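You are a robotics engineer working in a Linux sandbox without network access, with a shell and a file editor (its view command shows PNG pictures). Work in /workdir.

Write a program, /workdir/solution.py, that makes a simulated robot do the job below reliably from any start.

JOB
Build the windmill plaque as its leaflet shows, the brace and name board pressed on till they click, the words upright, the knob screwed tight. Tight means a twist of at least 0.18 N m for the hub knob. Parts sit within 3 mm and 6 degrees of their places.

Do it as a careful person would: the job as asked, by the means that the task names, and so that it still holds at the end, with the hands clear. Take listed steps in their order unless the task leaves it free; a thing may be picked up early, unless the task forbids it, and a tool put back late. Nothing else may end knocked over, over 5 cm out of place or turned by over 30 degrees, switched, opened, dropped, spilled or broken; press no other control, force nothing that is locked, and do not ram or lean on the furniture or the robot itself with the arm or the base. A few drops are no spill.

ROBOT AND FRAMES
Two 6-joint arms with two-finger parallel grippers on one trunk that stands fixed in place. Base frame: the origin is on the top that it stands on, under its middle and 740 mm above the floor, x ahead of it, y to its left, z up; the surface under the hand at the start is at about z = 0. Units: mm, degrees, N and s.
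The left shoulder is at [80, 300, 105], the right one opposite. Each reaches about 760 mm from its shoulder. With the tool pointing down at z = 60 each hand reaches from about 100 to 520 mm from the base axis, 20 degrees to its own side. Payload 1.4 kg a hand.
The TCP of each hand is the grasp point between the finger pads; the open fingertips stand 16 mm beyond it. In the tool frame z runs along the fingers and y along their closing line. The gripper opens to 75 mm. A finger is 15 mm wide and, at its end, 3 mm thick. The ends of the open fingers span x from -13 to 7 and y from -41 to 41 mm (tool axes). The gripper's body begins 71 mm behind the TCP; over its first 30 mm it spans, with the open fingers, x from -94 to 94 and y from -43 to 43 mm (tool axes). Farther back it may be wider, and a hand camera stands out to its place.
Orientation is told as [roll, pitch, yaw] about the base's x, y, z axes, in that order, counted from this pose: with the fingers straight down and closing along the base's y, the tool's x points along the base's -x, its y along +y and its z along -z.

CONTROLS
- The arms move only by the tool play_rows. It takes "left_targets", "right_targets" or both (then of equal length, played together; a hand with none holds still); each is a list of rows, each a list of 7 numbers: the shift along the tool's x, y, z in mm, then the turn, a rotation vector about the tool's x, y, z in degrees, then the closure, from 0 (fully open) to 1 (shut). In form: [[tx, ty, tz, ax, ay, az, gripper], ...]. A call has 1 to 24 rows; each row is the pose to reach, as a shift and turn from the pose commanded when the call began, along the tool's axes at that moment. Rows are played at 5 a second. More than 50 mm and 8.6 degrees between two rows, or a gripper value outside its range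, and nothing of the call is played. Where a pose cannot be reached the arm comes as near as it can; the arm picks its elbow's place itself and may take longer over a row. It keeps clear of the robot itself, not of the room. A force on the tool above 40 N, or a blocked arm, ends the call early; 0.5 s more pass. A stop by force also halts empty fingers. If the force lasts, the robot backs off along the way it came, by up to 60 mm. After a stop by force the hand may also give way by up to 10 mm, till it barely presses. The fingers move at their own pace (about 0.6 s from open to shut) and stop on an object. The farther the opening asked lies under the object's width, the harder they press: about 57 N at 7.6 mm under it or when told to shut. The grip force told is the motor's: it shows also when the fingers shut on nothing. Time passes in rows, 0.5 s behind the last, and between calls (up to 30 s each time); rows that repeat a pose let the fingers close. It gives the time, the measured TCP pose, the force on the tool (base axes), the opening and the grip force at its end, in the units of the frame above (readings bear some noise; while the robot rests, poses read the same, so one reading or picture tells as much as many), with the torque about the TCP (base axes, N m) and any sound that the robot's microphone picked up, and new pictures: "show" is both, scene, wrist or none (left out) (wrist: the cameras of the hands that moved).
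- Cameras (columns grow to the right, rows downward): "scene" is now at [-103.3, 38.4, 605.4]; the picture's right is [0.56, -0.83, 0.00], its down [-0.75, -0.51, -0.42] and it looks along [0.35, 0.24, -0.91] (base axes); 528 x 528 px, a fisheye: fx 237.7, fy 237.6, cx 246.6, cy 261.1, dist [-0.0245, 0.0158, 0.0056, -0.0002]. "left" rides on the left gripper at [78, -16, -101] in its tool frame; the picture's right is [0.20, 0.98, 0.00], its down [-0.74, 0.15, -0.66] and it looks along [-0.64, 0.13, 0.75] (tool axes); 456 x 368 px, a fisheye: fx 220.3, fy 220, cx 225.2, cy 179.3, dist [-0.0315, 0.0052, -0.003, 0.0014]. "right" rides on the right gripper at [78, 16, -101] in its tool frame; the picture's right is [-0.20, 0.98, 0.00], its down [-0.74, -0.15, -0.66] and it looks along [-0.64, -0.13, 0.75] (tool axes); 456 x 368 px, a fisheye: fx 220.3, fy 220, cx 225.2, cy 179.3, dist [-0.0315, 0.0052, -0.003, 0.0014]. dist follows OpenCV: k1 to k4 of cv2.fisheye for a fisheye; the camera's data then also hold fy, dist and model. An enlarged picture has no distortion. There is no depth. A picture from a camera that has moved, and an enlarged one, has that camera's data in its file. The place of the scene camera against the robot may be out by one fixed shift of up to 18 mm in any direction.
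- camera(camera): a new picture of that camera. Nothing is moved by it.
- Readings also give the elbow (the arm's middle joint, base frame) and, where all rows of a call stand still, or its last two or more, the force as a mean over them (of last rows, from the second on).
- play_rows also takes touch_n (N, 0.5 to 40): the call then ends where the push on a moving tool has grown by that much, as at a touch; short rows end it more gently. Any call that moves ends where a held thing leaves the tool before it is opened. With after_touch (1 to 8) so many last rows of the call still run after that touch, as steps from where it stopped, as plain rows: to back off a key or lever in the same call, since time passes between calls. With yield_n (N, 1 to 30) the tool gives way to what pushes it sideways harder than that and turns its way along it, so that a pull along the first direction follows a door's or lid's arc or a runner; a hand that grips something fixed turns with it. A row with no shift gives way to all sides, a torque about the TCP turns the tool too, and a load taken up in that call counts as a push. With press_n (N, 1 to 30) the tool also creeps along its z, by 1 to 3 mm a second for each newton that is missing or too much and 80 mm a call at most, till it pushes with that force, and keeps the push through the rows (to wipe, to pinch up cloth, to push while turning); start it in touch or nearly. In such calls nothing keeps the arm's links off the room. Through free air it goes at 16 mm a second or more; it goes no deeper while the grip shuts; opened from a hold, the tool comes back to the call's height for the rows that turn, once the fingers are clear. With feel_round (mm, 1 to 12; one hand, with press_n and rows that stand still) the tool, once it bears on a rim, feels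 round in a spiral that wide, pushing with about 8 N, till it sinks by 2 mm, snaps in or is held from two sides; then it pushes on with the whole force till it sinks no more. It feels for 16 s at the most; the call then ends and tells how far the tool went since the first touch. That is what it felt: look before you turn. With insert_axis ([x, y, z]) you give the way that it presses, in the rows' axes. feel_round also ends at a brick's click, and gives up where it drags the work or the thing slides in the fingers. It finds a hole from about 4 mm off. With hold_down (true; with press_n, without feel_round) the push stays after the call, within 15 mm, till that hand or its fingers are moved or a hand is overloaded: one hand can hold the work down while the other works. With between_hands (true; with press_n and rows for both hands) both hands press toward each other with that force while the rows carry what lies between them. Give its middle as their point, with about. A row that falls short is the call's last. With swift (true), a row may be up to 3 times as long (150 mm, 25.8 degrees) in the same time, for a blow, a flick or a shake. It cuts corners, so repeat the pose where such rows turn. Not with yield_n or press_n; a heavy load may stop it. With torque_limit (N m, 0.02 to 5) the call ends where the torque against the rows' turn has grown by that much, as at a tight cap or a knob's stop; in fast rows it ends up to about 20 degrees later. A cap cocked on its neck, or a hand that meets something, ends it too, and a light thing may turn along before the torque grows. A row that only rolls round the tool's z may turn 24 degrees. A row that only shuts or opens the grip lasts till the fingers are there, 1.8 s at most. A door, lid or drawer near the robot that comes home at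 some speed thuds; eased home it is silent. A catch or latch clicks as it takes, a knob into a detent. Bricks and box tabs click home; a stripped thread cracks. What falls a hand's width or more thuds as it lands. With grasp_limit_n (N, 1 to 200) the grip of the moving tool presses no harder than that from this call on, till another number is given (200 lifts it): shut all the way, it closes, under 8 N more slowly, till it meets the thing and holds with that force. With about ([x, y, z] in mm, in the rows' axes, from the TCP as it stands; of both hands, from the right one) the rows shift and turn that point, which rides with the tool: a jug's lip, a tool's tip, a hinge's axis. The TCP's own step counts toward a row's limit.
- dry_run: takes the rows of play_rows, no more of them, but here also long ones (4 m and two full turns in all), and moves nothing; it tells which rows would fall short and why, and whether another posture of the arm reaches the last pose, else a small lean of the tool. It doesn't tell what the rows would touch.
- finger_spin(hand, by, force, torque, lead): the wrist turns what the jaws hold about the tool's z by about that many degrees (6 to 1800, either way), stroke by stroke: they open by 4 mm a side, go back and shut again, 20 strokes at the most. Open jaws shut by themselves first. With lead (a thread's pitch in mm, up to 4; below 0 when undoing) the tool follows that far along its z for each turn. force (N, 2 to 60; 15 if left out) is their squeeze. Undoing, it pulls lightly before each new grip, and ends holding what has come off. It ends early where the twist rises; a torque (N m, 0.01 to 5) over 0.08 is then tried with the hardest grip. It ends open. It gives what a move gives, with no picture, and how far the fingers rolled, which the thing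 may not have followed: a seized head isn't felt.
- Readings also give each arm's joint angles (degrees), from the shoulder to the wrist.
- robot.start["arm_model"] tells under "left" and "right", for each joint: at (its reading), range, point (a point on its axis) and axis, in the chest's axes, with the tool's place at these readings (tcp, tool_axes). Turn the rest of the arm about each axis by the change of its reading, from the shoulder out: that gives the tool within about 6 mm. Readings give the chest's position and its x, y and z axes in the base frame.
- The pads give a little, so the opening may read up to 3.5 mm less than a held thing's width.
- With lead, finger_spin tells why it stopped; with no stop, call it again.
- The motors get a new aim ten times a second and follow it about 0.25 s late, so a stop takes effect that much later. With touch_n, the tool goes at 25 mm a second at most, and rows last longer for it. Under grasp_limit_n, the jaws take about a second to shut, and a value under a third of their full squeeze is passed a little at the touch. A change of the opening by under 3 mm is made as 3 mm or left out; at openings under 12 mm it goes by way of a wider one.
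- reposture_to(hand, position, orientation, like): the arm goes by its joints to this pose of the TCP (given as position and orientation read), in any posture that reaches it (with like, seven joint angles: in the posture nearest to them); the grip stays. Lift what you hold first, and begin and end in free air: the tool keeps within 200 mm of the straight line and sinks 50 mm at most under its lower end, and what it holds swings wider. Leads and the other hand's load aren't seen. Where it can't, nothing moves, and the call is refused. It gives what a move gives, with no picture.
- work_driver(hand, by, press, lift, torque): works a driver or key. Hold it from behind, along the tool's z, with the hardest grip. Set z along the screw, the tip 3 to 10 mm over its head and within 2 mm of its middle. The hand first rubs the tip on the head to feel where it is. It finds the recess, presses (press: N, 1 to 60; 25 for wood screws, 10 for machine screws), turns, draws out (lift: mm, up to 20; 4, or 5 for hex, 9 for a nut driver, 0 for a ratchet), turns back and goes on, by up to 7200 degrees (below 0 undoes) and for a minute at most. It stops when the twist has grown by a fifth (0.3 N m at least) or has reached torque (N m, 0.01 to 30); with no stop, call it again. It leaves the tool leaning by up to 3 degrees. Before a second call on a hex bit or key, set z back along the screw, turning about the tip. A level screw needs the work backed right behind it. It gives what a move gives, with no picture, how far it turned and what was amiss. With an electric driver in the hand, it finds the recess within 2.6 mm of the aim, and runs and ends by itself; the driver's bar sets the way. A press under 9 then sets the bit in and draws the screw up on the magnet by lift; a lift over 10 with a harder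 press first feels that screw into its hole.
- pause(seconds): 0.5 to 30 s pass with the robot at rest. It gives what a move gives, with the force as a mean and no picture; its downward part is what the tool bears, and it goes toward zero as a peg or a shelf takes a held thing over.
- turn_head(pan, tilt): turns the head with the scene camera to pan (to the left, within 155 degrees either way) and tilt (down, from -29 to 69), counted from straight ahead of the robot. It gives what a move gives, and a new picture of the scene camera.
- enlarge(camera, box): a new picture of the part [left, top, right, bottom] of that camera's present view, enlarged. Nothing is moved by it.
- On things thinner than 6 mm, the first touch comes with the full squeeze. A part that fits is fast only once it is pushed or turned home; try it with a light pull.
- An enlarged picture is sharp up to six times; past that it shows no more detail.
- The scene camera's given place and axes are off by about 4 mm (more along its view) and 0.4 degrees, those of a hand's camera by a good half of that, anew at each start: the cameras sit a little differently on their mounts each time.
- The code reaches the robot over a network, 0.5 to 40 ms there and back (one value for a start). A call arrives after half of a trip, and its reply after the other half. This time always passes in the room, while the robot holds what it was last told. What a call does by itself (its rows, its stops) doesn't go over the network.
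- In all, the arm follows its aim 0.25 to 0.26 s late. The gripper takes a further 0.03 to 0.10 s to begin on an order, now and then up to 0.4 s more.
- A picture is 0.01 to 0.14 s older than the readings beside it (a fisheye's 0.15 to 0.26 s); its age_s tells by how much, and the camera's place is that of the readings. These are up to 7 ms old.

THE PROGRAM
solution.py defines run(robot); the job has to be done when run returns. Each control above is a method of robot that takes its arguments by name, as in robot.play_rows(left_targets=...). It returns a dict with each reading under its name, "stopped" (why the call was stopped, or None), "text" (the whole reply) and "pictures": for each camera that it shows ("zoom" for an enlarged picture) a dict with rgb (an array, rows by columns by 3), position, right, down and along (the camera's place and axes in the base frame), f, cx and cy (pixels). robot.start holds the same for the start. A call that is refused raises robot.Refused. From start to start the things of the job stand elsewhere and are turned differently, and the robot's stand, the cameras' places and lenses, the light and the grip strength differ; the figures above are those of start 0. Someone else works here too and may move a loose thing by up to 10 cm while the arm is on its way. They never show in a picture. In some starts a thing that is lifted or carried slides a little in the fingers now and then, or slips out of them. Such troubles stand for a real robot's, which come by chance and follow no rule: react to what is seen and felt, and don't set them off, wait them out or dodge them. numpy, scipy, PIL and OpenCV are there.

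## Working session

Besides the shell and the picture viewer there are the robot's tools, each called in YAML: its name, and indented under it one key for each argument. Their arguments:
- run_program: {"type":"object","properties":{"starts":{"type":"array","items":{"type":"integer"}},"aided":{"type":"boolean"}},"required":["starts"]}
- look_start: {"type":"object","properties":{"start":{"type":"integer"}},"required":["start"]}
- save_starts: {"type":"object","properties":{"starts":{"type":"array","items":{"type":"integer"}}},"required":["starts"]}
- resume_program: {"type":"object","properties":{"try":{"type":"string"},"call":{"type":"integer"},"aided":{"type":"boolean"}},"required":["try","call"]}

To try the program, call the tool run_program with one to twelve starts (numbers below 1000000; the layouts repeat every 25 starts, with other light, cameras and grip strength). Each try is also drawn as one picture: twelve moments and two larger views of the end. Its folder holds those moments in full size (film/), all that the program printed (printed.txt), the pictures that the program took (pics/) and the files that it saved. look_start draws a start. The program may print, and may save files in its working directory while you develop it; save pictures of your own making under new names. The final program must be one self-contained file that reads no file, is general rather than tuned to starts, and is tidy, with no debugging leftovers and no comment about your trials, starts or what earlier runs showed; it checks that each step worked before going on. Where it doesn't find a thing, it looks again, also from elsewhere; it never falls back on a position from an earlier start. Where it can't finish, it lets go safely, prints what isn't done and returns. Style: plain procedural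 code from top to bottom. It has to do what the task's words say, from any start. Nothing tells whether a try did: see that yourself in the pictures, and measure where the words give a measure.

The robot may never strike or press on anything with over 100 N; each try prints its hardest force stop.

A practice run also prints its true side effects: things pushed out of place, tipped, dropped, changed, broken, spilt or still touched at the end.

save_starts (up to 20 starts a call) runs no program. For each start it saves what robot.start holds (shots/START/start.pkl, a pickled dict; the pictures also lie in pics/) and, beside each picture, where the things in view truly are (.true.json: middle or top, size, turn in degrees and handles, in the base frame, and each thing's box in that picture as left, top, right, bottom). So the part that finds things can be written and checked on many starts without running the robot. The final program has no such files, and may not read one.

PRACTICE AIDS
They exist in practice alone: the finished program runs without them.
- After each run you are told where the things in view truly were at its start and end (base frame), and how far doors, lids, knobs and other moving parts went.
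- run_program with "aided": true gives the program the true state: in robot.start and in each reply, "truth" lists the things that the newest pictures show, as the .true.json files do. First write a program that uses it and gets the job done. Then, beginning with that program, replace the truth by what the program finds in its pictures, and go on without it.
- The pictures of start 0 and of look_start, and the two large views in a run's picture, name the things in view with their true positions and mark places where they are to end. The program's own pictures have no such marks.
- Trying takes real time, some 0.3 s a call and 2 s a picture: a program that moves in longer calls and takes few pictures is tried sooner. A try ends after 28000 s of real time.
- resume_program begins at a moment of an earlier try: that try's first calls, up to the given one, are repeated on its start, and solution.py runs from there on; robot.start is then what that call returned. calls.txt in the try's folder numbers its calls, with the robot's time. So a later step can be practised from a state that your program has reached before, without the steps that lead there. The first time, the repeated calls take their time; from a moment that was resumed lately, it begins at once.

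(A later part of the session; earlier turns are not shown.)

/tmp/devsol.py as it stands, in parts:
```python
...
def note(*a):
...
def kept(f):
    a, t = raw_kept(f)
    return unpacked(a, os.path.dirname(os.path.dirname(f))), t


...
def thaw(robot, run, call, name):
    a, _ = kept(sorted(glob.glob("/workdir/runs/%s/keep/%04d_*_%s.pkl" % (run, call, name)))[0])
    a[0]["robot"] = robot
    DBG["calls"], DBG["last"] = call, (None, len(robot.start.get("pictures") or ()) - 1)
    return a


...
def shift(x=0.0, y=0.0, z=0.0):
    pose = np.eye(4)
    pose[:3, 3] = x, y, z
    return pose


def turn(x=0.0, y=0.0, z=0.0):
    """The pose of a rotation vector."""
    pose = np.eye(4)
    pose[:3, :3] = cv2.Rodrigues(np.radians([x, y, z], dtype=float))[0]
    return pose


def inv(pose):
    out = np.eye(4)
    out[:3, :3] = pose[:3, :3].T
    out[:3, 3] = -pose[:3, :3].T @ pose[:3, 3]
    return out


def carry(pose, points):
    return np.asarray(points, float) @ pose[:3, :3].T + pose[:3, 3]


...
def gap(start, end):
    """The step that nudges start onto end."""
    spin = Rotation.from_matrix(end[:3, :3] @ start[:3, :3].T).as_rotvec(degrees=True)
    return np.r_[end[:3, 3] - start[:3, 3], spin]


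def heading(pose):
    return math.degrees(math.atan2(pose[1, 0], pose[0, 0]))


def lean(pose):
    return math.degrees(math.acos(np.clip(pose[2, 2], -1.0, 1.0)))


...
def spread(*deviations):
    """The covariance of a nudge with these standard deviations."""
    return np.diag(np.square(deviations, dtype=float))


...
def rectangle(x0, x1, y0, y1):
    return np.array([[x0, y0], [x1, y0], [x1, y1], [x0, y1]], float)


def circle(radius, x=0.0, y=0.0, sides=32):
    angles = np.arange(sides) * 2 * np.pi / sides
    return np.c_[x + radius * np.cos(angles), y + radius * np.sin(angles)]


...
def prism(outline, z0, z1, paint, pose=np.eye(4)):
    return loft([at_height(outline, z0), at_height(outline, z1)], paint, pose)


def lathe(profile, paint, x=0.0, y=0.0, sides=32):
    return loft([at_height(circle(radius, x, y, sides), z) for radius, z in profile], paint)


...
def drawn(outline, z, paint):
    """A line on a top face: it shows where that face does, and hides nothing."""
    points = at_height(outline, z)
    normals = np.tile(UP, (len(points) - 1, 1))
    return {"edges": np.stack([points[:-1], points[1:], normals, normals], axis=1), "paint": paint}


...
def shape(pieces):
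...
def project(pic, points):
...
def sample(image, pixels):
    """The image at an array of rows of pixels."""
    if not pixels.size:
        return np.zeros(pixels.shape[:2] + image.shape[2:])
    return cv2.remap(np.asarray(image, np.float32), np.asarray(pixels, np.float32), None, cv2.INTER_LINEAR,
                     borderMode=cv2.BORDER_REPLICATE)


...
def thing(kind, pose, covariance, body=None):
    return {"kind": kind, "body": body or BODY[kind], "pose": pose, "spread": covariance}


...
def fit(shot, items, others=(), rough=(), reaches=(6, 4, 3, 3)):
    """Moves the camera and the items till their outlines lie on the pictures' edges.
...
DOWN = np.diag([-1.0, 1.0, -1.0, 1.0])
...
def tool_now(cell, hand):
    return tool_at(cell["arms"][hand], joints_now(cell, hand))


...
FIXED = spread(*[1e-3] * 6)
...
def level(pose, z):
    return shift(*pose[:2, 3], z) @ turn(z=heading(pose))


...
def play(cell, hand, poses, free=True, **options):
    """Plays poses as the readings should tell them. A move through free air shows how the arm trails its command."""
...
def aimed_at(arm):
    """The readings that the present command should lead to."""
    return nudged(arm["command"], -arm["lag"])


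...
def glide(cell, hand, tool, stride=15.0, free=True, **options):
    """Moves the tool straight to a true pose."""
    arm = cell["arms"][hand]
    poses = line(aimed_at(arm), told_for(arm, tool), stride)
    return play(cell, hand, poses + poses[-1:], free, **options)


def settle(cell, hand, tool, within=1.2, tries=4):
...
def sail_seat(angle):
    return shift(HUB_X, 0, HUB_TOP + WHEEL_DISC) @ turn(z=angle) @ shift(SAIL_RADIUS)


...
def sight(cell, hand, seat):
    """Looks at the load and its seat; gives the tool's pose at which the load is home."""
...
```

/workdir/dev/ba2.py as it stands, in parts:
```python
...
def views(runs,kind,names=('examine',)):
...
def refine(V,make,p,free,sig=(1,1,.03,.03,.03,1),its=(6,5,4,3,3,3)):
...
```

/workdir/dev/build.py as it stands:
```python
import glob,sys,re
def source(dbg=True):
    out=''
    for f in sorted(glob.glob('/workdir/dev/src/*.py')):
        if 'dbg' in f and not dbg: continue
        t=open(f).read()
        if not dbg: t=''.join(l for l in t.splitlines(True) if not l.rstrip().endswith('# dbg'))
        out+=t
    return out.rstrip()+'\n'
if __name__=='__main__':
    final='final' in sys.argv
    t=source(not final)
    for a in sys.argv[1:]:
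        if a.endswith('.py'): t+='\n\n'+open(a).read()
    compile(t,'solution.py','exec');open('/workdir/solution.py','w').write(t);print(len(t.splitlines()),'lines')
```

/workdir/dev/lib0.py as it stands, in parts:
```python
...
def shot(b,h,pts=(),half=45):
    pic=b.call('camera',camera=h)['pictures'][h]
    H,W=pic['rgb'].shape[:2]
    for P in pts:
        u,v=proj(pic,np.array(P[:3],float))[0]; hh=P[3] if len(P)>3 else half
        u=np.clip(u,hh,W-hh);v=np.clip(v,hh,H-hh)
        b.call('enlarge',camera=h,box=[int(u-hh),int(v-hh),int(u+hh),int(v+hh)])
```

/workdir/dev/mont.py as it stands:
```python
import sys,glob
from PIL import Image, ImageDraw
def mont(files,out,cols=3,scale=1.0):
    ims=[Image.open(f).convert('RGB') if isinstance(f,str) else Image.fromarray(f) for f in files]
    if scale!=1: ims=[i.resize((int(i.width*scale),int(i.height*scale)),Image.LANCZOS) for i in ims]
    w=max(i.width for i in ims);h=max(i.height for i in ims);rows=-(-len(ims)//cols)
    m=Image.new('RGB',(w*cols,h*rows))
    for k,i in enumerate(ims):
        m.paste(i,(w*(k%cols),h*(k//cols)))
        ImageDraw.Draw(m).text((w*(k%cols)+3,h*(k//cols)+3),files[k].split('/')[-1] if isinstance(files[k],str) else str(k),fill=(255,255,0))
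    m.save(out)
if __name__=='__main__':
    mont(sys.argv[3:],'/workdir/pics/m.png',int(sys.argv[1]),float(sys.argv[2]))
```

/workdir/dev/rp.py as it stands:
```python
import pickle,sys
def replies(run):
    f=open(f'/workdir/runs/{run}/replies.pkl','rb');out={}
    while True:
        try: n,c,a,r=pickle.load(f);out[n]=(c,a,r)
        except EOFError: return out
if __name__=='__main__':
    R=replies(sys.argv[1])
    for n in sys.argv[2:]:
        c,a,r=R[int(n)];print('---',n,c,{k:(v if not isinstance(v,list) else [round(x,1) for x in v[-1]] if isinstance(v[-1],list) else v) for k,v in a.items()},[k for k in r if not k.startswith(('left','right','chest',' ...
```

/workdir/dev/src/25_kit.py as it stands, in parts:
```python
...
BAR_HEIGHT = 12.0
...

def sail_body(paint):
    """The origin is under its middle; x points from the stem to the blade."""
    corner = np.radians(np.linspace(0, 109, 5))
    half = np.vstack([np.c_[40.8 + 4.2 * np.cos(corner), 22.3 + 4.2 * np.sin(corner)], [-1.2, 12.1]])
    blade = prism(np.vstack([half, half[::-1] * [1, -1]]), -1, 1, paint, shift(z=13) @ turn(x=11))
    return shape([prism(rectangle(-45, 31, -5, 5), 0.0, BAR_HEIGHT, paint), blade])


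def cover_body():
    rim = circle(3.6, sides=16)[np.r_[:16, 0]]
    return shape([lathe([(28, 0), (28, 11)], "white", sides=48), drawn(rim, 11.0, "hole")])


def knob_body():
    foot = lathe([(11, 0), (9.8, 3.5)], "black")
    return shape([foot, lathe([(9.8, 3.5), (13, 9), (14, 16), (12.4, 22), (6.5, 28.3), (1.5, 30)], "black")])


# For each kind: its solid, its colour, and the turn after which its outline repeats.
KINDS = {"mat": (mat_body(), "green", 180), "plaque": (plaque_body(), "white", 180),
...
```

View /workdir/pics/m.png

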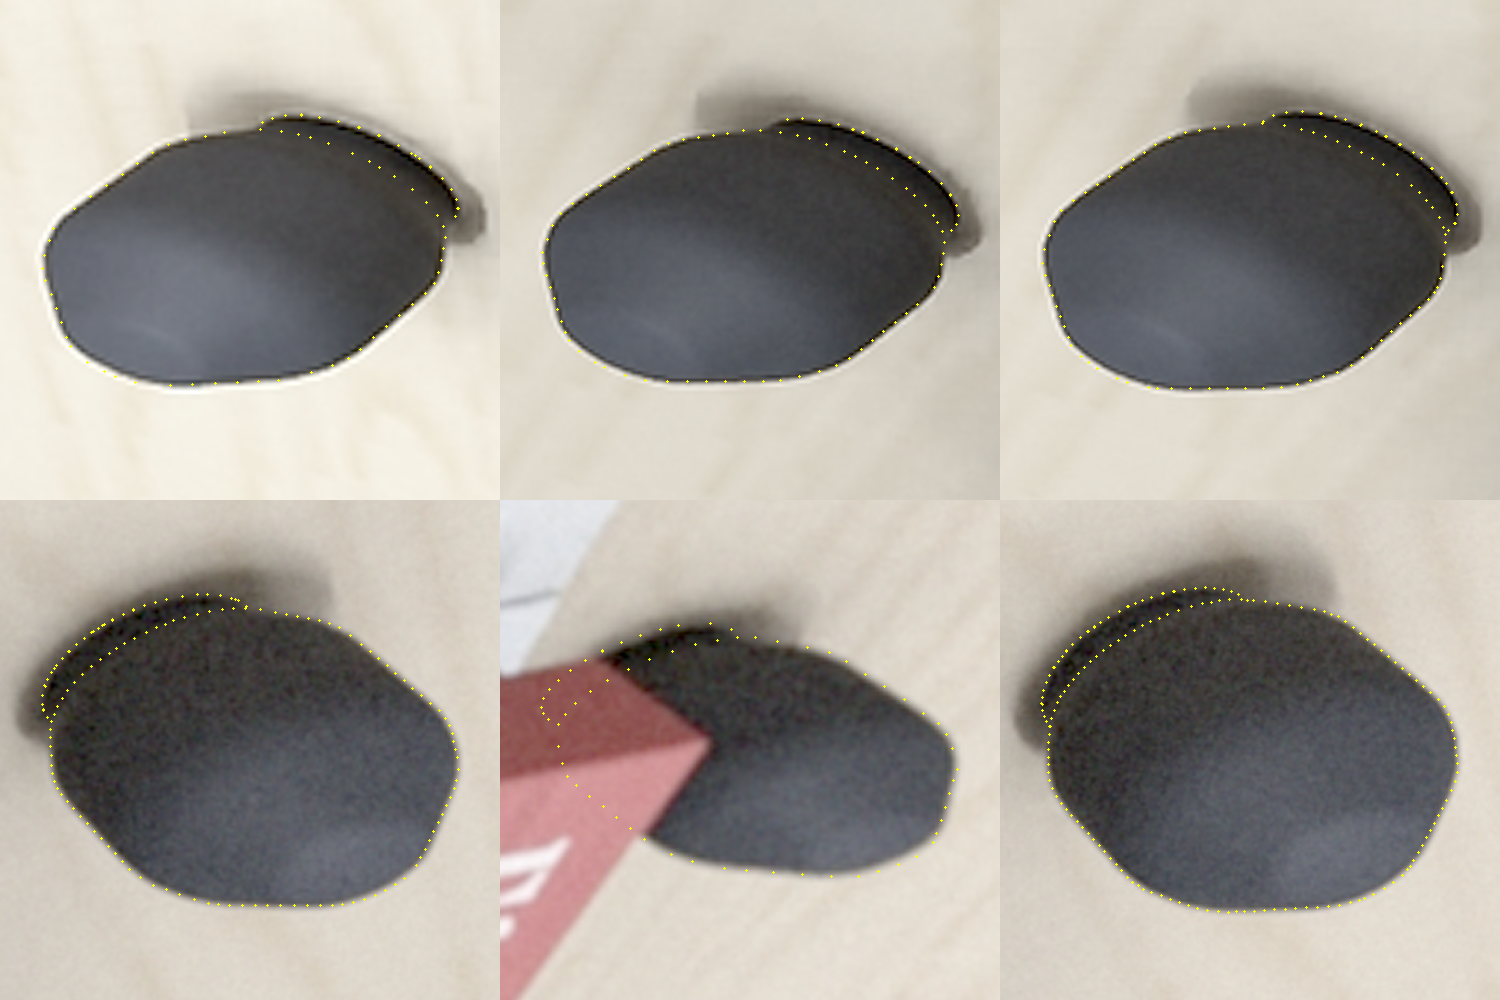

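```bash
. /workdir/dev/rc; cat > b3.py <<'E'
from ba2 import *
def make(r0,r2,z2,r3,z3,r4,z4,r5,z5,r6,z6):
    return shape([lathe([(r0,0),(r0,z2-.01)],'black'),lathe([(r2,z2),(r3,z3),(r4,z4),(r5,z5),(r6,z6)],'black')])
p=dict(r0=10,r2=11.4,z2=4,r3=13.85,z3=8.5,r4=13.85,z4=19.1,r5=12.6,z5=22.3,r6=6.35,z6=28.6)
V=views(['013_start1'],'knob')
for c in (649,653):
    a,_=kept(glob.glob(f'../runs/012_start1/keep/0{c}*examine*')[0]);cell,shot,part=a
    part=thing('knob',level(part['pose'],0),spread(2,2,.01,.01,.01,2),make(**p));fit({**shot,'spread':FIXED},[part],[],[part,part])
    V.append(dict(f=str(c),pic=shot['pics'][-1],bl=shot['blockers'],pose=part['pose']))
for i in range(2): p=refine(V,make,p,[k for k in p])
for v in V: print(v['f'],v['pose'][:3,3],v['pic']['pose'][:3,3],round(v['m'],2))
E
python3 b3.py
```

```text
r0=10.04(0.08) r2=10.89(0.24) z2=3.38(0.27) r3=13.95(0.03) z3=8.50(0.15) r4=13.99(0.03) z4=19.06(0.18) r5=12.99(0.08) z5=21.84(0.15) r6=6.46(0.22) z6=28.52(0.18) match 0.906 10
r0=10.02(0.08) r2=10.87(0.24) z2=3.31(0.26) r3=13.95(0.03) z3=8.54(0.14) r4=13.99(0.03) z4=19.07(0.18) r5=12.99(0.08) z5=21.86(0.15) r6=6.45(0.22) z6=28.54(0.18) match 0.903 10
013_start1:0657_0002 [133.28 -31.05   0.  ] [288.77 265.85 177.66] 0.94
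013_start1:0660_0004 [134.05 -30.63   0.  ] [178.76 250.68 159.69] 0.94
013_start1:0663_0006 [132.4  -32.07   0.  ] [353.39 303.99 164.99] 0.92
013_start1:0666_0008 [134.37 -30.47   0.  ] [167.43 221.38 153.72] 0.92
013_start1:0673_0012 [132.79 -28.67  -0.  ] [ 298.74 -276.89  173.08] 0.82
013_start1:0676_0014 [133.19 -28.99  -0.  ] [ 184.87 -262.15  164.14] 0.83
013_start1:0679_0016 [132.67 -28.7    0.  ] [ 353.29 -305.32  163.4 ] 0.86
013_start1:0682_0018 [133.25 -29.23  -0.  ] [ 177.44 -231.09  161.23] 0.88
649 [133.06 -29.95   0.  ] [208.19 -15.2  172.12] 0.98
653 [132.98 -29.5    0.  ] [213.01 -14.16 148.59] 0.95
```

```bash
. /workdir/dev/rc; python3 - <<'E'
s=open('src/25_kit.py').read()
a=s.index('def sail_body');b=s.index('# For each kind: its solid')
s=s[:a]+'''def sail_body(paint):
    """The origin is under its middle; x points from the stem to the blade."""
    corner = np.radians(np.linspace(0, 109, 5))
    half = np.vstack([np.c_[41 + 4 * np.cos(corner), 22.3 + 4 * np.sin(corner)], [-1.0, 12.0]])
    blade = prism(np.vstack([half, half[::-1] * [1, -1]]), -0.75, 0.75, paint, shift(z=12.9) @ turn(x=12))
    return shape([prism(rectangle(-45, 31, -5, 5), 0.0, BAR_HEIGHT, paint), blade])


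def cover_body():
    rim = circle(3.75, sides=16)[np.r_[:16, 0]]
    return shape([lathe([(28, 0), (28, 9.3), (26.5, 10.5)], "white", sides=48), drawn(rim, 10.5, "hole")])


def knob_body():
    foot = lathe([(10, 0), (10, 4)], "black")
    return shape([foot, lathe([(11.2, 4), (14, 8.8), (14, 19.4), (13, 22.2), (6.4, 29)], "black")])


'''+s[b:]
open('src/25_kit.py','w').write(s)
E
cat > x/scan.py <<'E'
def run(robot):
    cell, shot = thaw(robot, "012_start1", 244, "see_load")
    hand = shot["hand"]; arm = cell["arms"][hand]
    seat = sail_seat(0)
    home = sight(cell, hand, seat)
    for dy in (0, 1.2, -1.2):
        for dx in (0, -1.5, -3, -4.5, 1.5, 3, 4.5):
            h = shift(dx, dy) @ home
            settle(cell, hand, shift(z=14) @ h, 0.9)
            up = gap(home, tool_now(cell, hand))
            reply = glide(cell, hand, shift(z=-1) @ h, 3.0, free=False)
            note("scan", dx, dy, up[:3], gap(home, tool_now(cell, hand))[:3], reply[hand + "_force"], reply.get("heard"))
            glide(cell, hand, shift(z=14) @ h, 5.0, free=False)
        home = sight(cell, hand, seat)
E
python3 build.py x/scan.py
```

```text
1895 lines
```

resume_program:
  try: "012_start1"
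  call: 244

```text
start 1: the program ran to its end; ended at 392 s after 106 calls; force stops 0; side effects: windmill vane is still touched; picture: runs/014_start1/film.png
truly, at the start (base frame, mm): pallet plaque middle [340.0, -20.0, 52.0], turned -90.0 degrees; tower leg middle [430.0, 181.0, 15.0], turned -1.0 degrees; tower leg middle [430.0, 135.0, 15.0], turned 1.0 degrees; slotted wheel middle [477.0, 385.0, 17.0], turned 150.0 degrees; red windmill sail middle [201.0, -196.0, 19.0], turned 1.0 degrees; silver windmill sail middle [479.0, -220.0, 19.0], turned -85.0 degrees; red windmill sail middle [221.0, -350.0, 19.0], turned -87.0 degrees; silver windmill sail middle [307.0, -220.0, 19.0], turned -89.0 degrees; red windmill sail middle [307.0, -350.0, 19.0], turned -91.0 degrees; silver windmill sail middle [258.0, -444.0, 19.0], turned 179.0 degrees; red windmill sail middle [393.0, -220.0, 19.0], turned -95.0 degrees; silver windmill sail middle [409.0, -366.0, 19.0], turned 3.0 degrees; white hub cover middle [216.0, 358.0, 15.0], turned -103.0 degrees; tower brace middle [305.0, 175.0, 15.0], turned -86.0 degrees; red name board middle [290.0, 320.0, 15.0], turned -93.0 degrees; hub knob middle [167.0, 156.0, 20.0], turned -110.0 degrees
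truly, at the end (base frame, mm): pallet plaque middle [340.0, -20.0, 52.0], turned -90.0 degrees; tower leg middle [272.0, 12.0, 31.0], turned -15.0 degrees; tower leg middle [272.0, -50.0, 31.0], turned 16.0 degrees; slotted wheel middle [380.0, -20.0, 63.0], turned 89.0 degrees; red windmill sail middle [201.0, -196.0, 19.0], turned 1.0 degrees; silver windmill sail middle [479.0, -220.0, 19.0], turned -85.0 degrees; red windmill sail middle [441.0, -20.0, 82.0], turned 0.0 degrees; silver windmill sail middle [307.0, -220.0, 19.0], turned -89.0 degrees; red windmill sail middle [307.0, -350.0, 19.0], turned -91.0 degrees; silver windmill sail middle [258.0, -444.0, 19.0], turned 179.0 degrees; red windmill sail middle [393.0, -220.0, 19.0], turned -95.0 degrees; silver windmill sail middle [409.0, -366.0, 19.0], turned 3.0 degrees; white hub cover middle [216.0, 358.0, 15.0], turned -103.0 degrees; tower brace middle [262.0, -20.0, 43.0], turned -90.0 degrees; red name board middle [214.0, -20.0, 43.0], turned 90.0 degrees; hub knob middle [167.0, 156.0, 20.0], turned -110.0 degrees
```

```bash
. /workdir/dev/rc; ./lg 014_start1 0 1000
```

```text
[246] load red sail [(54, 0.8)] [-0.09 -0.01 -0.41 -0.12 -0.29 -0.26]
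[246] off seat [-0.73 0.59 17.49 -0.12 0.52 0.22]
[251] scan 0 0 [0.59 1.43 12.98] [-0.69 1.67 6.93] [3.3, 1.6, 11.6] None
[255] scan -1.50 0 [-1.84 0.67 14.26] [-2.62 0.59 6.92] [3.2, 1.4, 11.7] None
[261] scan -3 0 [-4.08 0.02 13.32] [-3.03 -0.3 6.53] [2.2, 2.1, 13.3] None
[264] scan -4.50 0 [-3.97 -0.39 13.25] [-4.85 -0.17 6.6 ] [4.2, 1.7, 13.2] None
[270] scan 1.50 0 [2.49 -1.01 15.09] [1.77 -1.17 -2.33] [4.7, 2.4, 1.1] None
[276] scan 3 0 [2.71 -0.41 12.16] [2.86 -0.89 -0.75] [3.4, 2.3, 0.9] None
[280] scan 4.50 0 [4.41 0.06 13.68] [3.07 -0.99 -1.15] [4.5, 3.6, 1.7] None
[283] load red sail [(54, 0.77), (50, 0.79)] [-0.27 -0.2 0.36 0.08 1.51 -0.17]
[283] off seat [4.05 -0.57 12.88 -0.09 1.73 0.02]
[285] scan 0 1.20 [-0.02 0.51 14.14] [-0.8 0.13 5.41] [2.6, 0.8, 12.5] None
[291] scan -1.50 1.20 [-1.44 1.24 13.36] [-2.52 1.37 5.98] [4.4, 2.8, 11.8] None
[297] scan -3 1.20 [-2.97 1.67 15.06] [-3.53 0.78 5.38] [3.4, 1.4, 12.9] None
[300] scan -4.50 1.20 [-4.07 1.39 13.53] [-4.15 1.3 5.71] [3.6, 2.0, 11.8] None
[303] scan 1.50 1.20 [1.47 0.99 14.3 ] [2.12 1.99 5.85] [2.5, 2.7, 11.8] None
[307] scan 3 1.20 [2.41 1.27 13.99] [5.98 0.63 0.86] [2.0, 2.0, 2.3] None
[312] scan 4.50 1.20 [5.13 1.13 13.3 ] [4.78 0.96 0.18] [3.6, 2.8, 3.4] None
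[315] load red sail [(44, 0.52), (49, 0.88)] [4.06 0.07 1.57 0.21 15.37 -0.01]
[315] off seat [2.23 0.04 13.29 -0.15 13.66 -0.32]
[318] scan 0 -1.20 [0.28 -1.09 15.15] [0.65 -1.08 1.07] [0.8, 0.0, 1.4] None
[322] scan -1.50 -1.20 [-1.63 -1.55 14.1 ] [-1.22 -1.96 8.87] [0.4, -0.2, 14.9] None
[326] scan -3 -1.20 [-3.15 -2.02 13.89] [-3.44 -1.81 8.75] [-0.9, 0.0, 14.4] None
[332] scan -4.50 -1.20 [-3.97 -2.21 14.51] [-3.94 -1.2 8.36] [-0.4, 0.3, 16.9] None
[338] scan 1.50 -1.20 [1.6 -2.11 12.92] [1.42 -2.21 8.2 ] [-1.1, -0.2, 14.7] None
[341] scan 3 -1.20 [3.83 -1.26 13.99] [3.69 -1.33 0.76] [-3.3, -2.5, -1.0] None
[347] scan 4.50 -1.20 [4.84 -0.78 14.19] [3.19 -1.63 -0.54] [-1.3, -0.1, 1.9] None
[350] load red sail [(50, 0.49), (59, 0.32)] [0.31 0.11 0.33 -0.68 1.18 -0.39]
[350] off seat [1.8 -0.08 11.84 0.59 1.48 0.94]
```

```bash
. /workdir/dev/rc; cat > x/feel.py <<'E'
def run(robot):
    cell, shot = thaw(robot, "012_start1", 244, "see_load")
    hand = shot["hand"]; arm = cell["arms"][hand]
    seat = sail_seat(0)
    home = sight(cell, hand, seat)
    note("tool", lean(home @ DOWN), heading(home @ DOWN))
    for dx, dy, press, width in ((0, 0, 5, 4), (0, 1, 8, 4), (1, -1.5, 4, 6), (0.5, 2, 6, 5)):
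        h = shift(dx, dy) @ home
        settle(cell, hand, shift(z=12) @ h, 0.9)
        t = cell["reading"]["t"]
        axis = (-tool_now(cell, hand)[2, :3]).tolist()
        reply = play(cell, hand, [aimed_at(arm)] * 3, free=False, press_n=press, feel_round=width, insert_axis=axis)
        note("feel", dx, dy, press, gap(home, tool_now(cell, hand)), reply[hand + "_force"], reply["t"] - t)
        note(reply["text"].split("left_position")[0], reply["text"].split("head pan")[-1])
        sight(cell, hand, seat)
        reply = glide(cell, hand, tool_now(cell, hand), free=False)
        note("stay", gap(home, tool_now(cell, hand)), reply[hand + "_force"])
        glide(cell, hand, shift(z=16) @ tool_now(cell, hand), 5.0)
        note("up", gap(home, tool_now(cell, hand)))
        home = sight(cell, hand, seat)
E
python3 build.py x/feel.py
```

```text
1901 lines
```

resume_program:
  try: "012_start1"
  call: 244

```text
start 1: the program ran to its end; ended at 363 s after 41 calls; force stops 0; side effects: windmill vane is still touched; picture: runs/015_start1/film.png
truly, at the start (base frame, mm): pallet plaque middle [340.0, -20.0, 52.0], turned -90.0 degrees; tower leg middle [430.0, 181.0, 15.0], turned -1.0 degrees; tower leg middle [430.0, 135.0, 15.0], turned 1.0 degrees; slotted wheel middle [477.0, 385.0, 17.0], turned 150.0 degrees; red windmill sail middle [201.0, -196.0, 19.0], turned 1.0 degrees; silver windmill sail middle [479.0, -220.0, 19.0], turned -85.0 degrees; red windmill sail middle [221.0, -350.0, 19.0], turned -87.0 degrees; silver windmill sail middle [307.0, -220.0, 19.0], turned -89.0 degrees; red windmill sail middle [307.0, -350.0, 19.0], turned -91.0 degrees; silver windmill sail middle [258.0, -444.0, 19.0], turned 179.0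 degrees; red windmill sail middle [393.0, -220.0, 19.0], turned -95.0 degrees; silver windmill sail middle [409.0, -366.0, 19.0], turned 3.0 degrees; white hub cover middle [216.0, 358.0, 15.0], turned -103.0 degrees; tower brace middle [305.0, 175.0, 15.0], turned -86.0 degrees; red name board middle [290.0, 320.0, 15.0], turned -93.0 degrees; hub knob middle [167.0, 156.0, 20.0], turned -110.0 degrees
truly, at the end (base frame, mm): pallet plaque middle [340.0, -19.0, 52.0], turned -90.0 degrees; tower leg middle [272.0, 12.0, 31.0], turned -15.0 degrees; tower leg middle [272.0, -50.0, 31.0], turned 16.0 degrees; slotted wheel middle [380.0, -19.0, 63.0], turned 90.0 degrees; red windmill sail middle [201.0, -196.0, 19.0], turned 1.0 degrees; silver windmill sail middle [479.0, -220.0, 19.0], turned -85.0 degrees; red windmill sail middle [445.0, -10.0, 85.0], turned -1.0 degrees; silver windmill sail middle [307.0, -220.0, 19.0], turned -89.0 degrees; silver windmill sail middle [258.0, -444.0, 19.0], turned 179.0 degrees; red windmill sail middle [393.0, -220.0, 19.0], turned -95.0 degrees; silver windmill sail middle [409.0, -366.0, 19.0], turned 3.0 degrees; white hub cover middle [216.0, 358.0, 15.0], turned -103.0 degrees; tower brace middle [262.0, -19.0, 43.0], turned -90.0 degrees; red name board middle [214.0, -19.0, 43.0], turned 90.0 degrees; hub knob middle [167.0, 156.0, 20.0], turned -110.0 degrees; green project board middle [350.0, -20.0, 5.0], turned -90.0 degrees
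```

```bash
. /workdir/dev/rc; grep -v 'register\|camera r' ../runs/015_start1/log.txt | cut -c1-330
```

```text
[246] load red sail [(54, np.float64(0.82))] [-0.14  0.04 -0.34 -0.14 -0.29 -0.37]
[246] off seat [-0.66  0.64 17.42 -0.13  0.52  0.32]
[246] tool 11.72 -0.84
[247] lag right [-0.61  2.1   1.02  0.2   0.23  0.13] [ 0.06 -0.74  0.8  -0.06 -0.32 -0.26] 2
[248] lag right [-0.59  1.84  1.3   0.18  0.11  0.04] [ 0.06 -0.74  0.8  -0.06 -0.32 -0.26] 2
[249] lag right [-0.85  1.58  1.51  0.16  0.04 -0.05] [-0.74 -0.74  0.6  -0.06 -0.22 -0.26] 2
[250] lag right [-1.14  0.93  1.16  0.08 -0.01 -0.02] [-0.84 -1.84 -1.   -0.25 -0.12  0.11] 2
[251] stopped None t: 292.9 | left_position: [246.0, 349.2, 161.2] | left_orientation: [-0.4, -0.1, 14.6] | left_force: [0.0, 0.9, 1.3] | left_mean force: [0.43, 0.2, 0.08] | left_wrist_torque: [0.03, -0.01, -0.04] | left_width: 74.9 | left_grasp_force: 0.1 | left_joint angles: [-15.1, -7.3, 0.0, 103.2, 84.1, 89.6, -0.5] | left_
[251] feel 0 0 5 [-3.59  3.54  7.5   0.46 -1.57  0.05] [3.6, -1.5, 8.1] 17.50
[251] t: 292.9
 , tilt: [-2.8, 59.9]
[253] load red sail [(57, np.float64(0.67)), (55, np.float64(0.71))] [-0.3  -0.36  0.37 -0.68  1.23  0.57]
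[253] off seat [-0.42  1.24  8.39  1.19 -0.29 -0.95]
[254] stay [-1.62  2.53  8.09  0.43 -1.81 -0.11] [2.4, -1.5, 8.7]
[255] lag right [ 5.48  1.6   6.97  0.69 -1.93  0.03] [ 6.63  0.67  5.81  0.62 -1.92  0.04] 5
[255] up [-8.24  2.01 18.08 -0.15  0.13 -0.14]
[257] load red sail [(57, np.float64(0.58)), (57, np.float64(0.65))] [-0.22 -0.19 -0.14 -0.25  0.92  0.03]
[257] off seat [-9.58  1.56 16.58  0.01  1.53 -0.41]
[258] lag right [ 6.26  1.16  6.65  0.67 -2.1   0.06] [ 2.22 -1.27 -0.91 -0.06 -0.5   0.11] 2
[259] lag right [ 6.59  0.99  6.75  0.62 -2.13  0.09] [ 0.92 -0.47  0.29 -0.14 -0.09  0.09] 2
[260] lag right [ 6.8   0.86  6.6   0.54 -2.17  0.15] [ 0.62 -0.37 -0.41 -0.24 -0.09  0.16] 2
[261] stopped None t: 315.9 | left_position: [245.9, 349.2, 161.2] | left_orientation: [-0.4, -0.1, 14.6] | left_force: [0.0, 0.4, 0.9] | left_mean force: [0.18, 0.07, 0.01] | left_wrist_torque: [-0.02, -0.03, -0.03] | left_width: 74.9 | left_grasp_force: 0.0 | left_joint angles: [-15.1, -7.4, 0.0, 103.2, 84.1, 89.6, -0.4] | lef
[261] feel 0 1 8 [-0.33  1.99  6.62  0.9  -0.27  0.81] [-3.5, -3.7, 6.5] 17.30
[261] t: 315.9
 , tilt: [-2.8, 59.9]
[263] load red sail [(55, np.float64(0.64)), (55, np.float64(0.67))] [-0.24 -0.08  0.3  -0.78  1.97  0.04]
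[263] off seat [-0.65  3.63  7.63  1.7   0.76  0.86]
[264] stay [-0.82  2.69  8.01  1.18 -0.31  0.79] [-3.1, -2.3, 6.2]
[265] lag right [ 6.44  1.34 11.71  1.31 -2.28  0.74] [-0.36  0.48  5.11  0.77 -0.12  0.59] 5
[265] up [-0.45  2.24 18.82  0.41 -0.15  0.2 ]
[267] load red sail [(53, np.float64(0.84))] [-0.5  -0.02  0.49  0.14  1.73 -0.65]
[267] off seat [ 0.11  2.07 17.51 -0.23  0.78  0.8 ]
[268] lag right [ 6.54  1.35 12.05  1.29 -2.45  0.78] [ 0.28  0.02  0.95 -0.06 -0.48  0.13] 2
[269] stopped None t: 337.3 | left_position: [245.9, 349.2, 161.2] | left_orientation: [-0.4, -0.1, 14.6] | left_force: [-0.1, -0.5, 0.1] | left_mean force: [0.13, -0.03, -0.01] | left_wrist_torque: [-0.01, 0.0, 0.04] | left_width: 74.9 | left_grasp_force: 0.1 | left_joint angles: [-15.1, -7.4, 0.0, 103.2, 84.1, 89.6, -0.4] | le
[269] feel 1 -1.50 4 [-3.59 -0.67  7.45  1.18 -2.06 -0.53] [-1.9, -4.6, 3.4] 17.50
[269] t: 337.3
 , tilt: [-2.8, 59.9]
[271] load red sail [(55, np.float64(0.62)), (40, np.float64(0.26))] [-0.32 -0.12  0.68 -0.41  2.73 -0.09]
[271] off seat [-1.55 -1.71  8.97  1.96 -1.17 -1.09]
[272] stay [-2.6  -1.21  8.24  1.26 -2.08 -0.55] [-1.4, -2.9, 3.9]
[273] lag right [12.6   4.56 15.26  2.57 -4.11  0.84] [ 6.06  3.2   3.21  1.29 -1.66  0.06] 5
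[273] up [-8.7  -4.27 20.78  0.02 -0.38 -0.59]
[275] load red sail [(56, np.float64(0.58)), (57, np.float64(0.65))] [-0.23  0.21  0.31 -0.72  1.4  -0.6 ]
[275] off seat [-9.31 -4.46 20.15  0.72 -0.7  -0.36]
[276] lag right [13.14  4.16 15.77  2.47 -4.29  0.83] [ 1.55 -1.14  1.46 -0.28 -0.51 -0.04] 2
[277] lag right [13.51  3.93 16.17  2.38 -4.43  0.85] [ 1.05 -0.64  1.16 -0.28 -0.41  0.06] 2
[278] lag right [13.42  3.88 16.16  2.42 -4.58  0.87] [-0.25 -0.14 -0.04  0.11 -0.43  0.06] 2
[279] stopped None t: 360.5 | left_position: [245.9, 349.2, 161.2] | left_orientation: [-0.4, -0.1, 14.6] | left_force: [-0.6, -0.3, 0.3] | left_mean force: [0.06, 0.01, -0.02] | left_wrist_torque: [-0.03, -0.06, -0.04] | left_width: 74.9 | left_grasp_force: 0.0 | left_joint angles: [-15.1, -7.4, 0.0, 103.2, 84.1, 89.6, -0.4] | 
[279] feel 0.50 2 6 [ 2.51  2.41  5.44 -0.57  1.04  0.23] [1.8, 1.3, 12.7] 17.60
[279] t: 360.5
 , tilt: [-2.8, 59.9]
[281] load red sail [(53, np.float64(0.81))] [-0.28 -0.11  0.48 -0.45  2.96 -0.07]
[281] off seat [ 0.85  4.09  6.1  -0.72  2.59 -0.09]
[282] stay [ 1.2   3.85  6.73 -0.56  1.03  0.48] [1.4, 1.7, 12.8]
[283] lag right [ 7.19 -2.2  22.98  1.75 -3.87  0.91] [-6.23 -6.08  6.82 -0.67  0.72  0.04] 5
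[283] up [ 7.55  9.86 16.06  0.09  0.31  0.43]
[285] load red sail [(49, np.float64(0.72)), (50, np.float64(0.79))] [-0.6   0.07  0.27 -0.72  2.4  -0.54]
[285] off seat [ 8.06  9.86 14.45  0.1   1.45  0.29]
```

```bash
. /workdir/dev/rc; ./lg 012_start1 116 226 'off seat|down|press|verify' | cut -c1-120; python3 - <<'E'
from rp import *
R=replies('012_start1')
print([(n,r['heard']) for n,(c,a,r) in R.items() if r.get('heard')])
E
cat > l1.py <<'E'
from env import *
ims=[]
for c in (148,152,161,188):
    f=[f for f in glob.glob(f'../runs/012_start1/keep/0{c}*') if 'place' not in f and 'notice' not in f][0]
    a,_=kept(f);cell,shot=a[:2];arm=cell['arms'][shot['hand']]
    part=a[2] if len(a)>2 else thing(arm['load'],shot['pose']@inv(arm['mount'])@arm['grip'],FIXED)
    part['spread']=spread(2,2,.3,.3,.3,2);fit({**shot,'spread':FIXED,'blockers':shot['blockers'][:2]},[part],[],[part])
    y,x=np.mgrid[14:-14:-.2,-65:65:.2];pts=carry(part['pose'],np.dstack([x,y,x*0+12]));pic=shot['pics'][-1]
    ims.append(sample(pic['rgb'],project(pic,pts)))
t=np.zeros_like(ims[0]).astype(np.uint8);cv2.putText(t,'FARM LIFE',(40,105),cv2.FONT_HERSHEY_TRIPLEX,3.3,(255,255,255),8);ims.append(t)
cv2.imwrite('/workdir/pics/m.png',np.vstack(ims)[...,::-1])
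E
python3 l1.py
```

```text
[116] off seat [-0.28 1.67 29.85 -0.16 -0.21 0.29]
[119] off seat [0.69 0.1 14.35 0.43 -0.13 0.4 ]
[123] down 4.00 [-0.05 0.02 6.5 -0.17 -0.31 -0.1 ] [2.5, -5.0, 6.5] None
[125] off seat [0.43 0.21 6.27 -0.17 -0.17 0.06]
[128] off seat [0.11 0.88 11.88 -0.02 -0.12 0.01]
[131] down 4.00 [-0.31 0.18 6.27 -0.12 -0.12 0.01] [0.3, -4.0, 7.1] None
[132] down -2 [-0.79 -0.61 0.23 -0.32 -0.31 -0.09] [-0.7, 1.4, 4.7] None
[134] off seat [0.06 -0.46 0.69 -0.14 -0.36 -0.12]
[135] press 5 [-0.05 -0.6 -0.09 -0.26 -0.27 -0.09] [2.8, -5.3, 12.5] 1]
[136] press 8 [0.25 -0.4 -0.38 -0.27 -0.27 -0.09] [0.6, -2.5, 14.3] 1]
[137] press 11 [0.06 -0.76 -1.92 -0.37 -0.57 -0.09] [2.2, -4.0, 19.9] ts allow a turn about the tool's z of: [90.0, -150
[138] press 14 [0.46 0.25 -2.8 -0.27 -0.57 -0.09] [-0.2, -3.6, 23.0] 1]
[144] verify brace 230 0.84 [0.23 -0.29 0.16 0.37 -0.52 -0.11]
[161] off seat [-3.16 0.96 29.6 0.67 0.2 0.14]
[164] off seat [0.53 2.28 14.24 0.28 -0.02 -0.23]
[168] down 4.00 [-0.02 0.34 6.81 -0.11 -0.13 -0.03] [2.4, -5.0, 5.8] None
[170] off seat [1.04 0.76 6.82 -0.12 -0.45 0.01]
[173] off seat [1.18 -0.1 12.28 -0.12 -0.06 0.15]
[175] down 4.00 [0.1 -0.6 4.27 -0.22 -0.07 0.25] [1.0, -0.7, 0.1] None
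[176] down -2 [0.13 -0.04 0.79 -0.02 -0.17 0.25] [-1.2, 1.3, 3.1] None
[178] off seat [0.16 -0.05 1.14 -0.01 -0.76 0.31]
[179] press 5 [-0.43 -0.03 0.27 -0.09 -0.32 0.12] [1.5, -3.0, 10.8] 1]
[180] press 8 [0.18 -0.11 -1.05 -0.19 -0.52 0.22] [-0.1, -0.2, 13.6] ts allow a turn about the tool's z of: [90.0, -140.
[181] press 11 [-0.41 -0.28 -2.06 -0.29 -0.52 0.12] [0.7, -0.6, 21.6] 1]
[182] press 14 [-1. 1.35 -3.41 0.11 -0.42 0.12] [0.7, -1.3, 24.1] 1]
[188] verify name board 270 0.84 [0.17 -0.24 0.13 0.1 -0.82 0.26]
[204] off seat [-1.9 -1.16 64.42 0.22 -0.59 -0.1 ]
[207] off seat [-0.25 -0.05 42.4 0.72 0.39 0.06]
[212] down 36.00 [-0.44 1.27 35.81 0.12 0.26 -0.07] [3.5, -2.4, 2.2] None
[213] down 30.00 [0.36 0.95 30.3 0.12 0.26 -0.07] [3.4, -3.5, 1.8] None
[214] down 24.00 [1.05 1.33 24.29 0.11 0.26 0.03] [3.6, -3.7, -0.2] None
[215] down 18.00 [0.44 1.34 18.27 0.02 0.23 0.03] [2.9, -3.7, 1.4] None
[216] down 12.00 [0.32 1.02 13.93 -0.26 0.12 0.03] [3.4, -4.4, 1.9] None
[217] down 6.00 [-0.38 0.15 7.38 -0.5 -0.08 -0.15] [3.4, -2.2, 1.2] None
[218] down -2 [-0.79 -0.13 0.56 -0.49 -0.08 -0.15] [4.6, -3.9, 5.3] None
[220] off seat [0.47 0.42 0.79 -0.62 -0.25 0.04]
[226] verify wheel 1136 0.79 [0.26 0.51 0.72 -0.34 -0.14 -0.06]
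[(137, 'snap'), (180, 'snap')][ WARN:0@0.638] global loadsave.cpp:1063 imwrite_ Unsupported depth image for selected encoder is fallbacked to CV_8U.
```

View /workdir/pics/m.png

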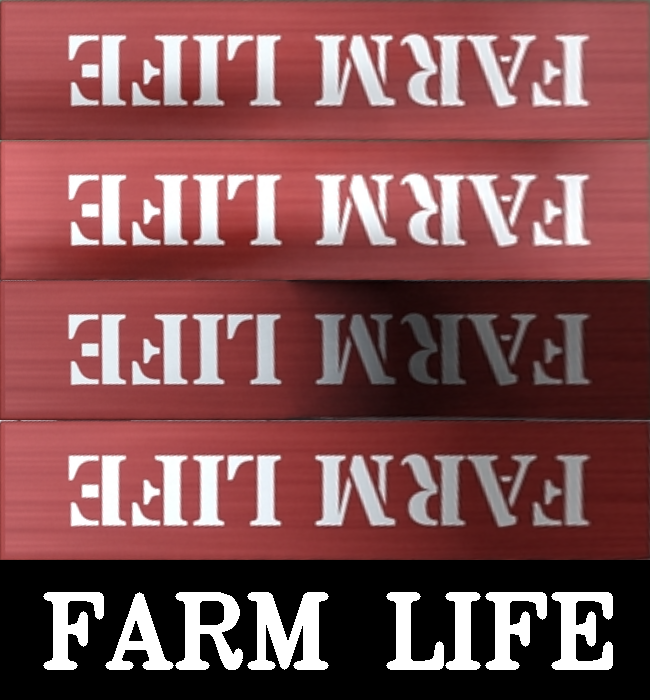

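```bash
. /workdir/dev/rc; cat >> l1.py <<'E'
im=(ims[0]+ims[1])[::-1,::-1]/2;w=im[...,1]/im[...,0]
w=w[35:105,60:585];w=cv2.resize(w,(70,7),interpolation=cv2.INTER_AREA);t=(w.min()+w.max())/2
for r in w: print('         "'+''.join('#' if v>t-.03 else '.' for v in r)+'",')
E
python3 l1.py 2>/dev/null
```

```text
         "########..###....#######..####...###......###....###..###.###.###.###.",
         ".###..##..###....###..##...###..####......##......##..###...#..##...#.",
         ".###.#....####...###.###...####.####......##......##..###.##...##.....",
         ".#####...##.##...######....####.####......###.....##..######...#####..",
         ".###.#...######..###.##....#.#######......###....###..###......##.....",
         ".###....##...##..###.###...#.###.###......###..#####..###......##...##",
         "####...###..#########.###.###.##.###.....############.####....########",
```

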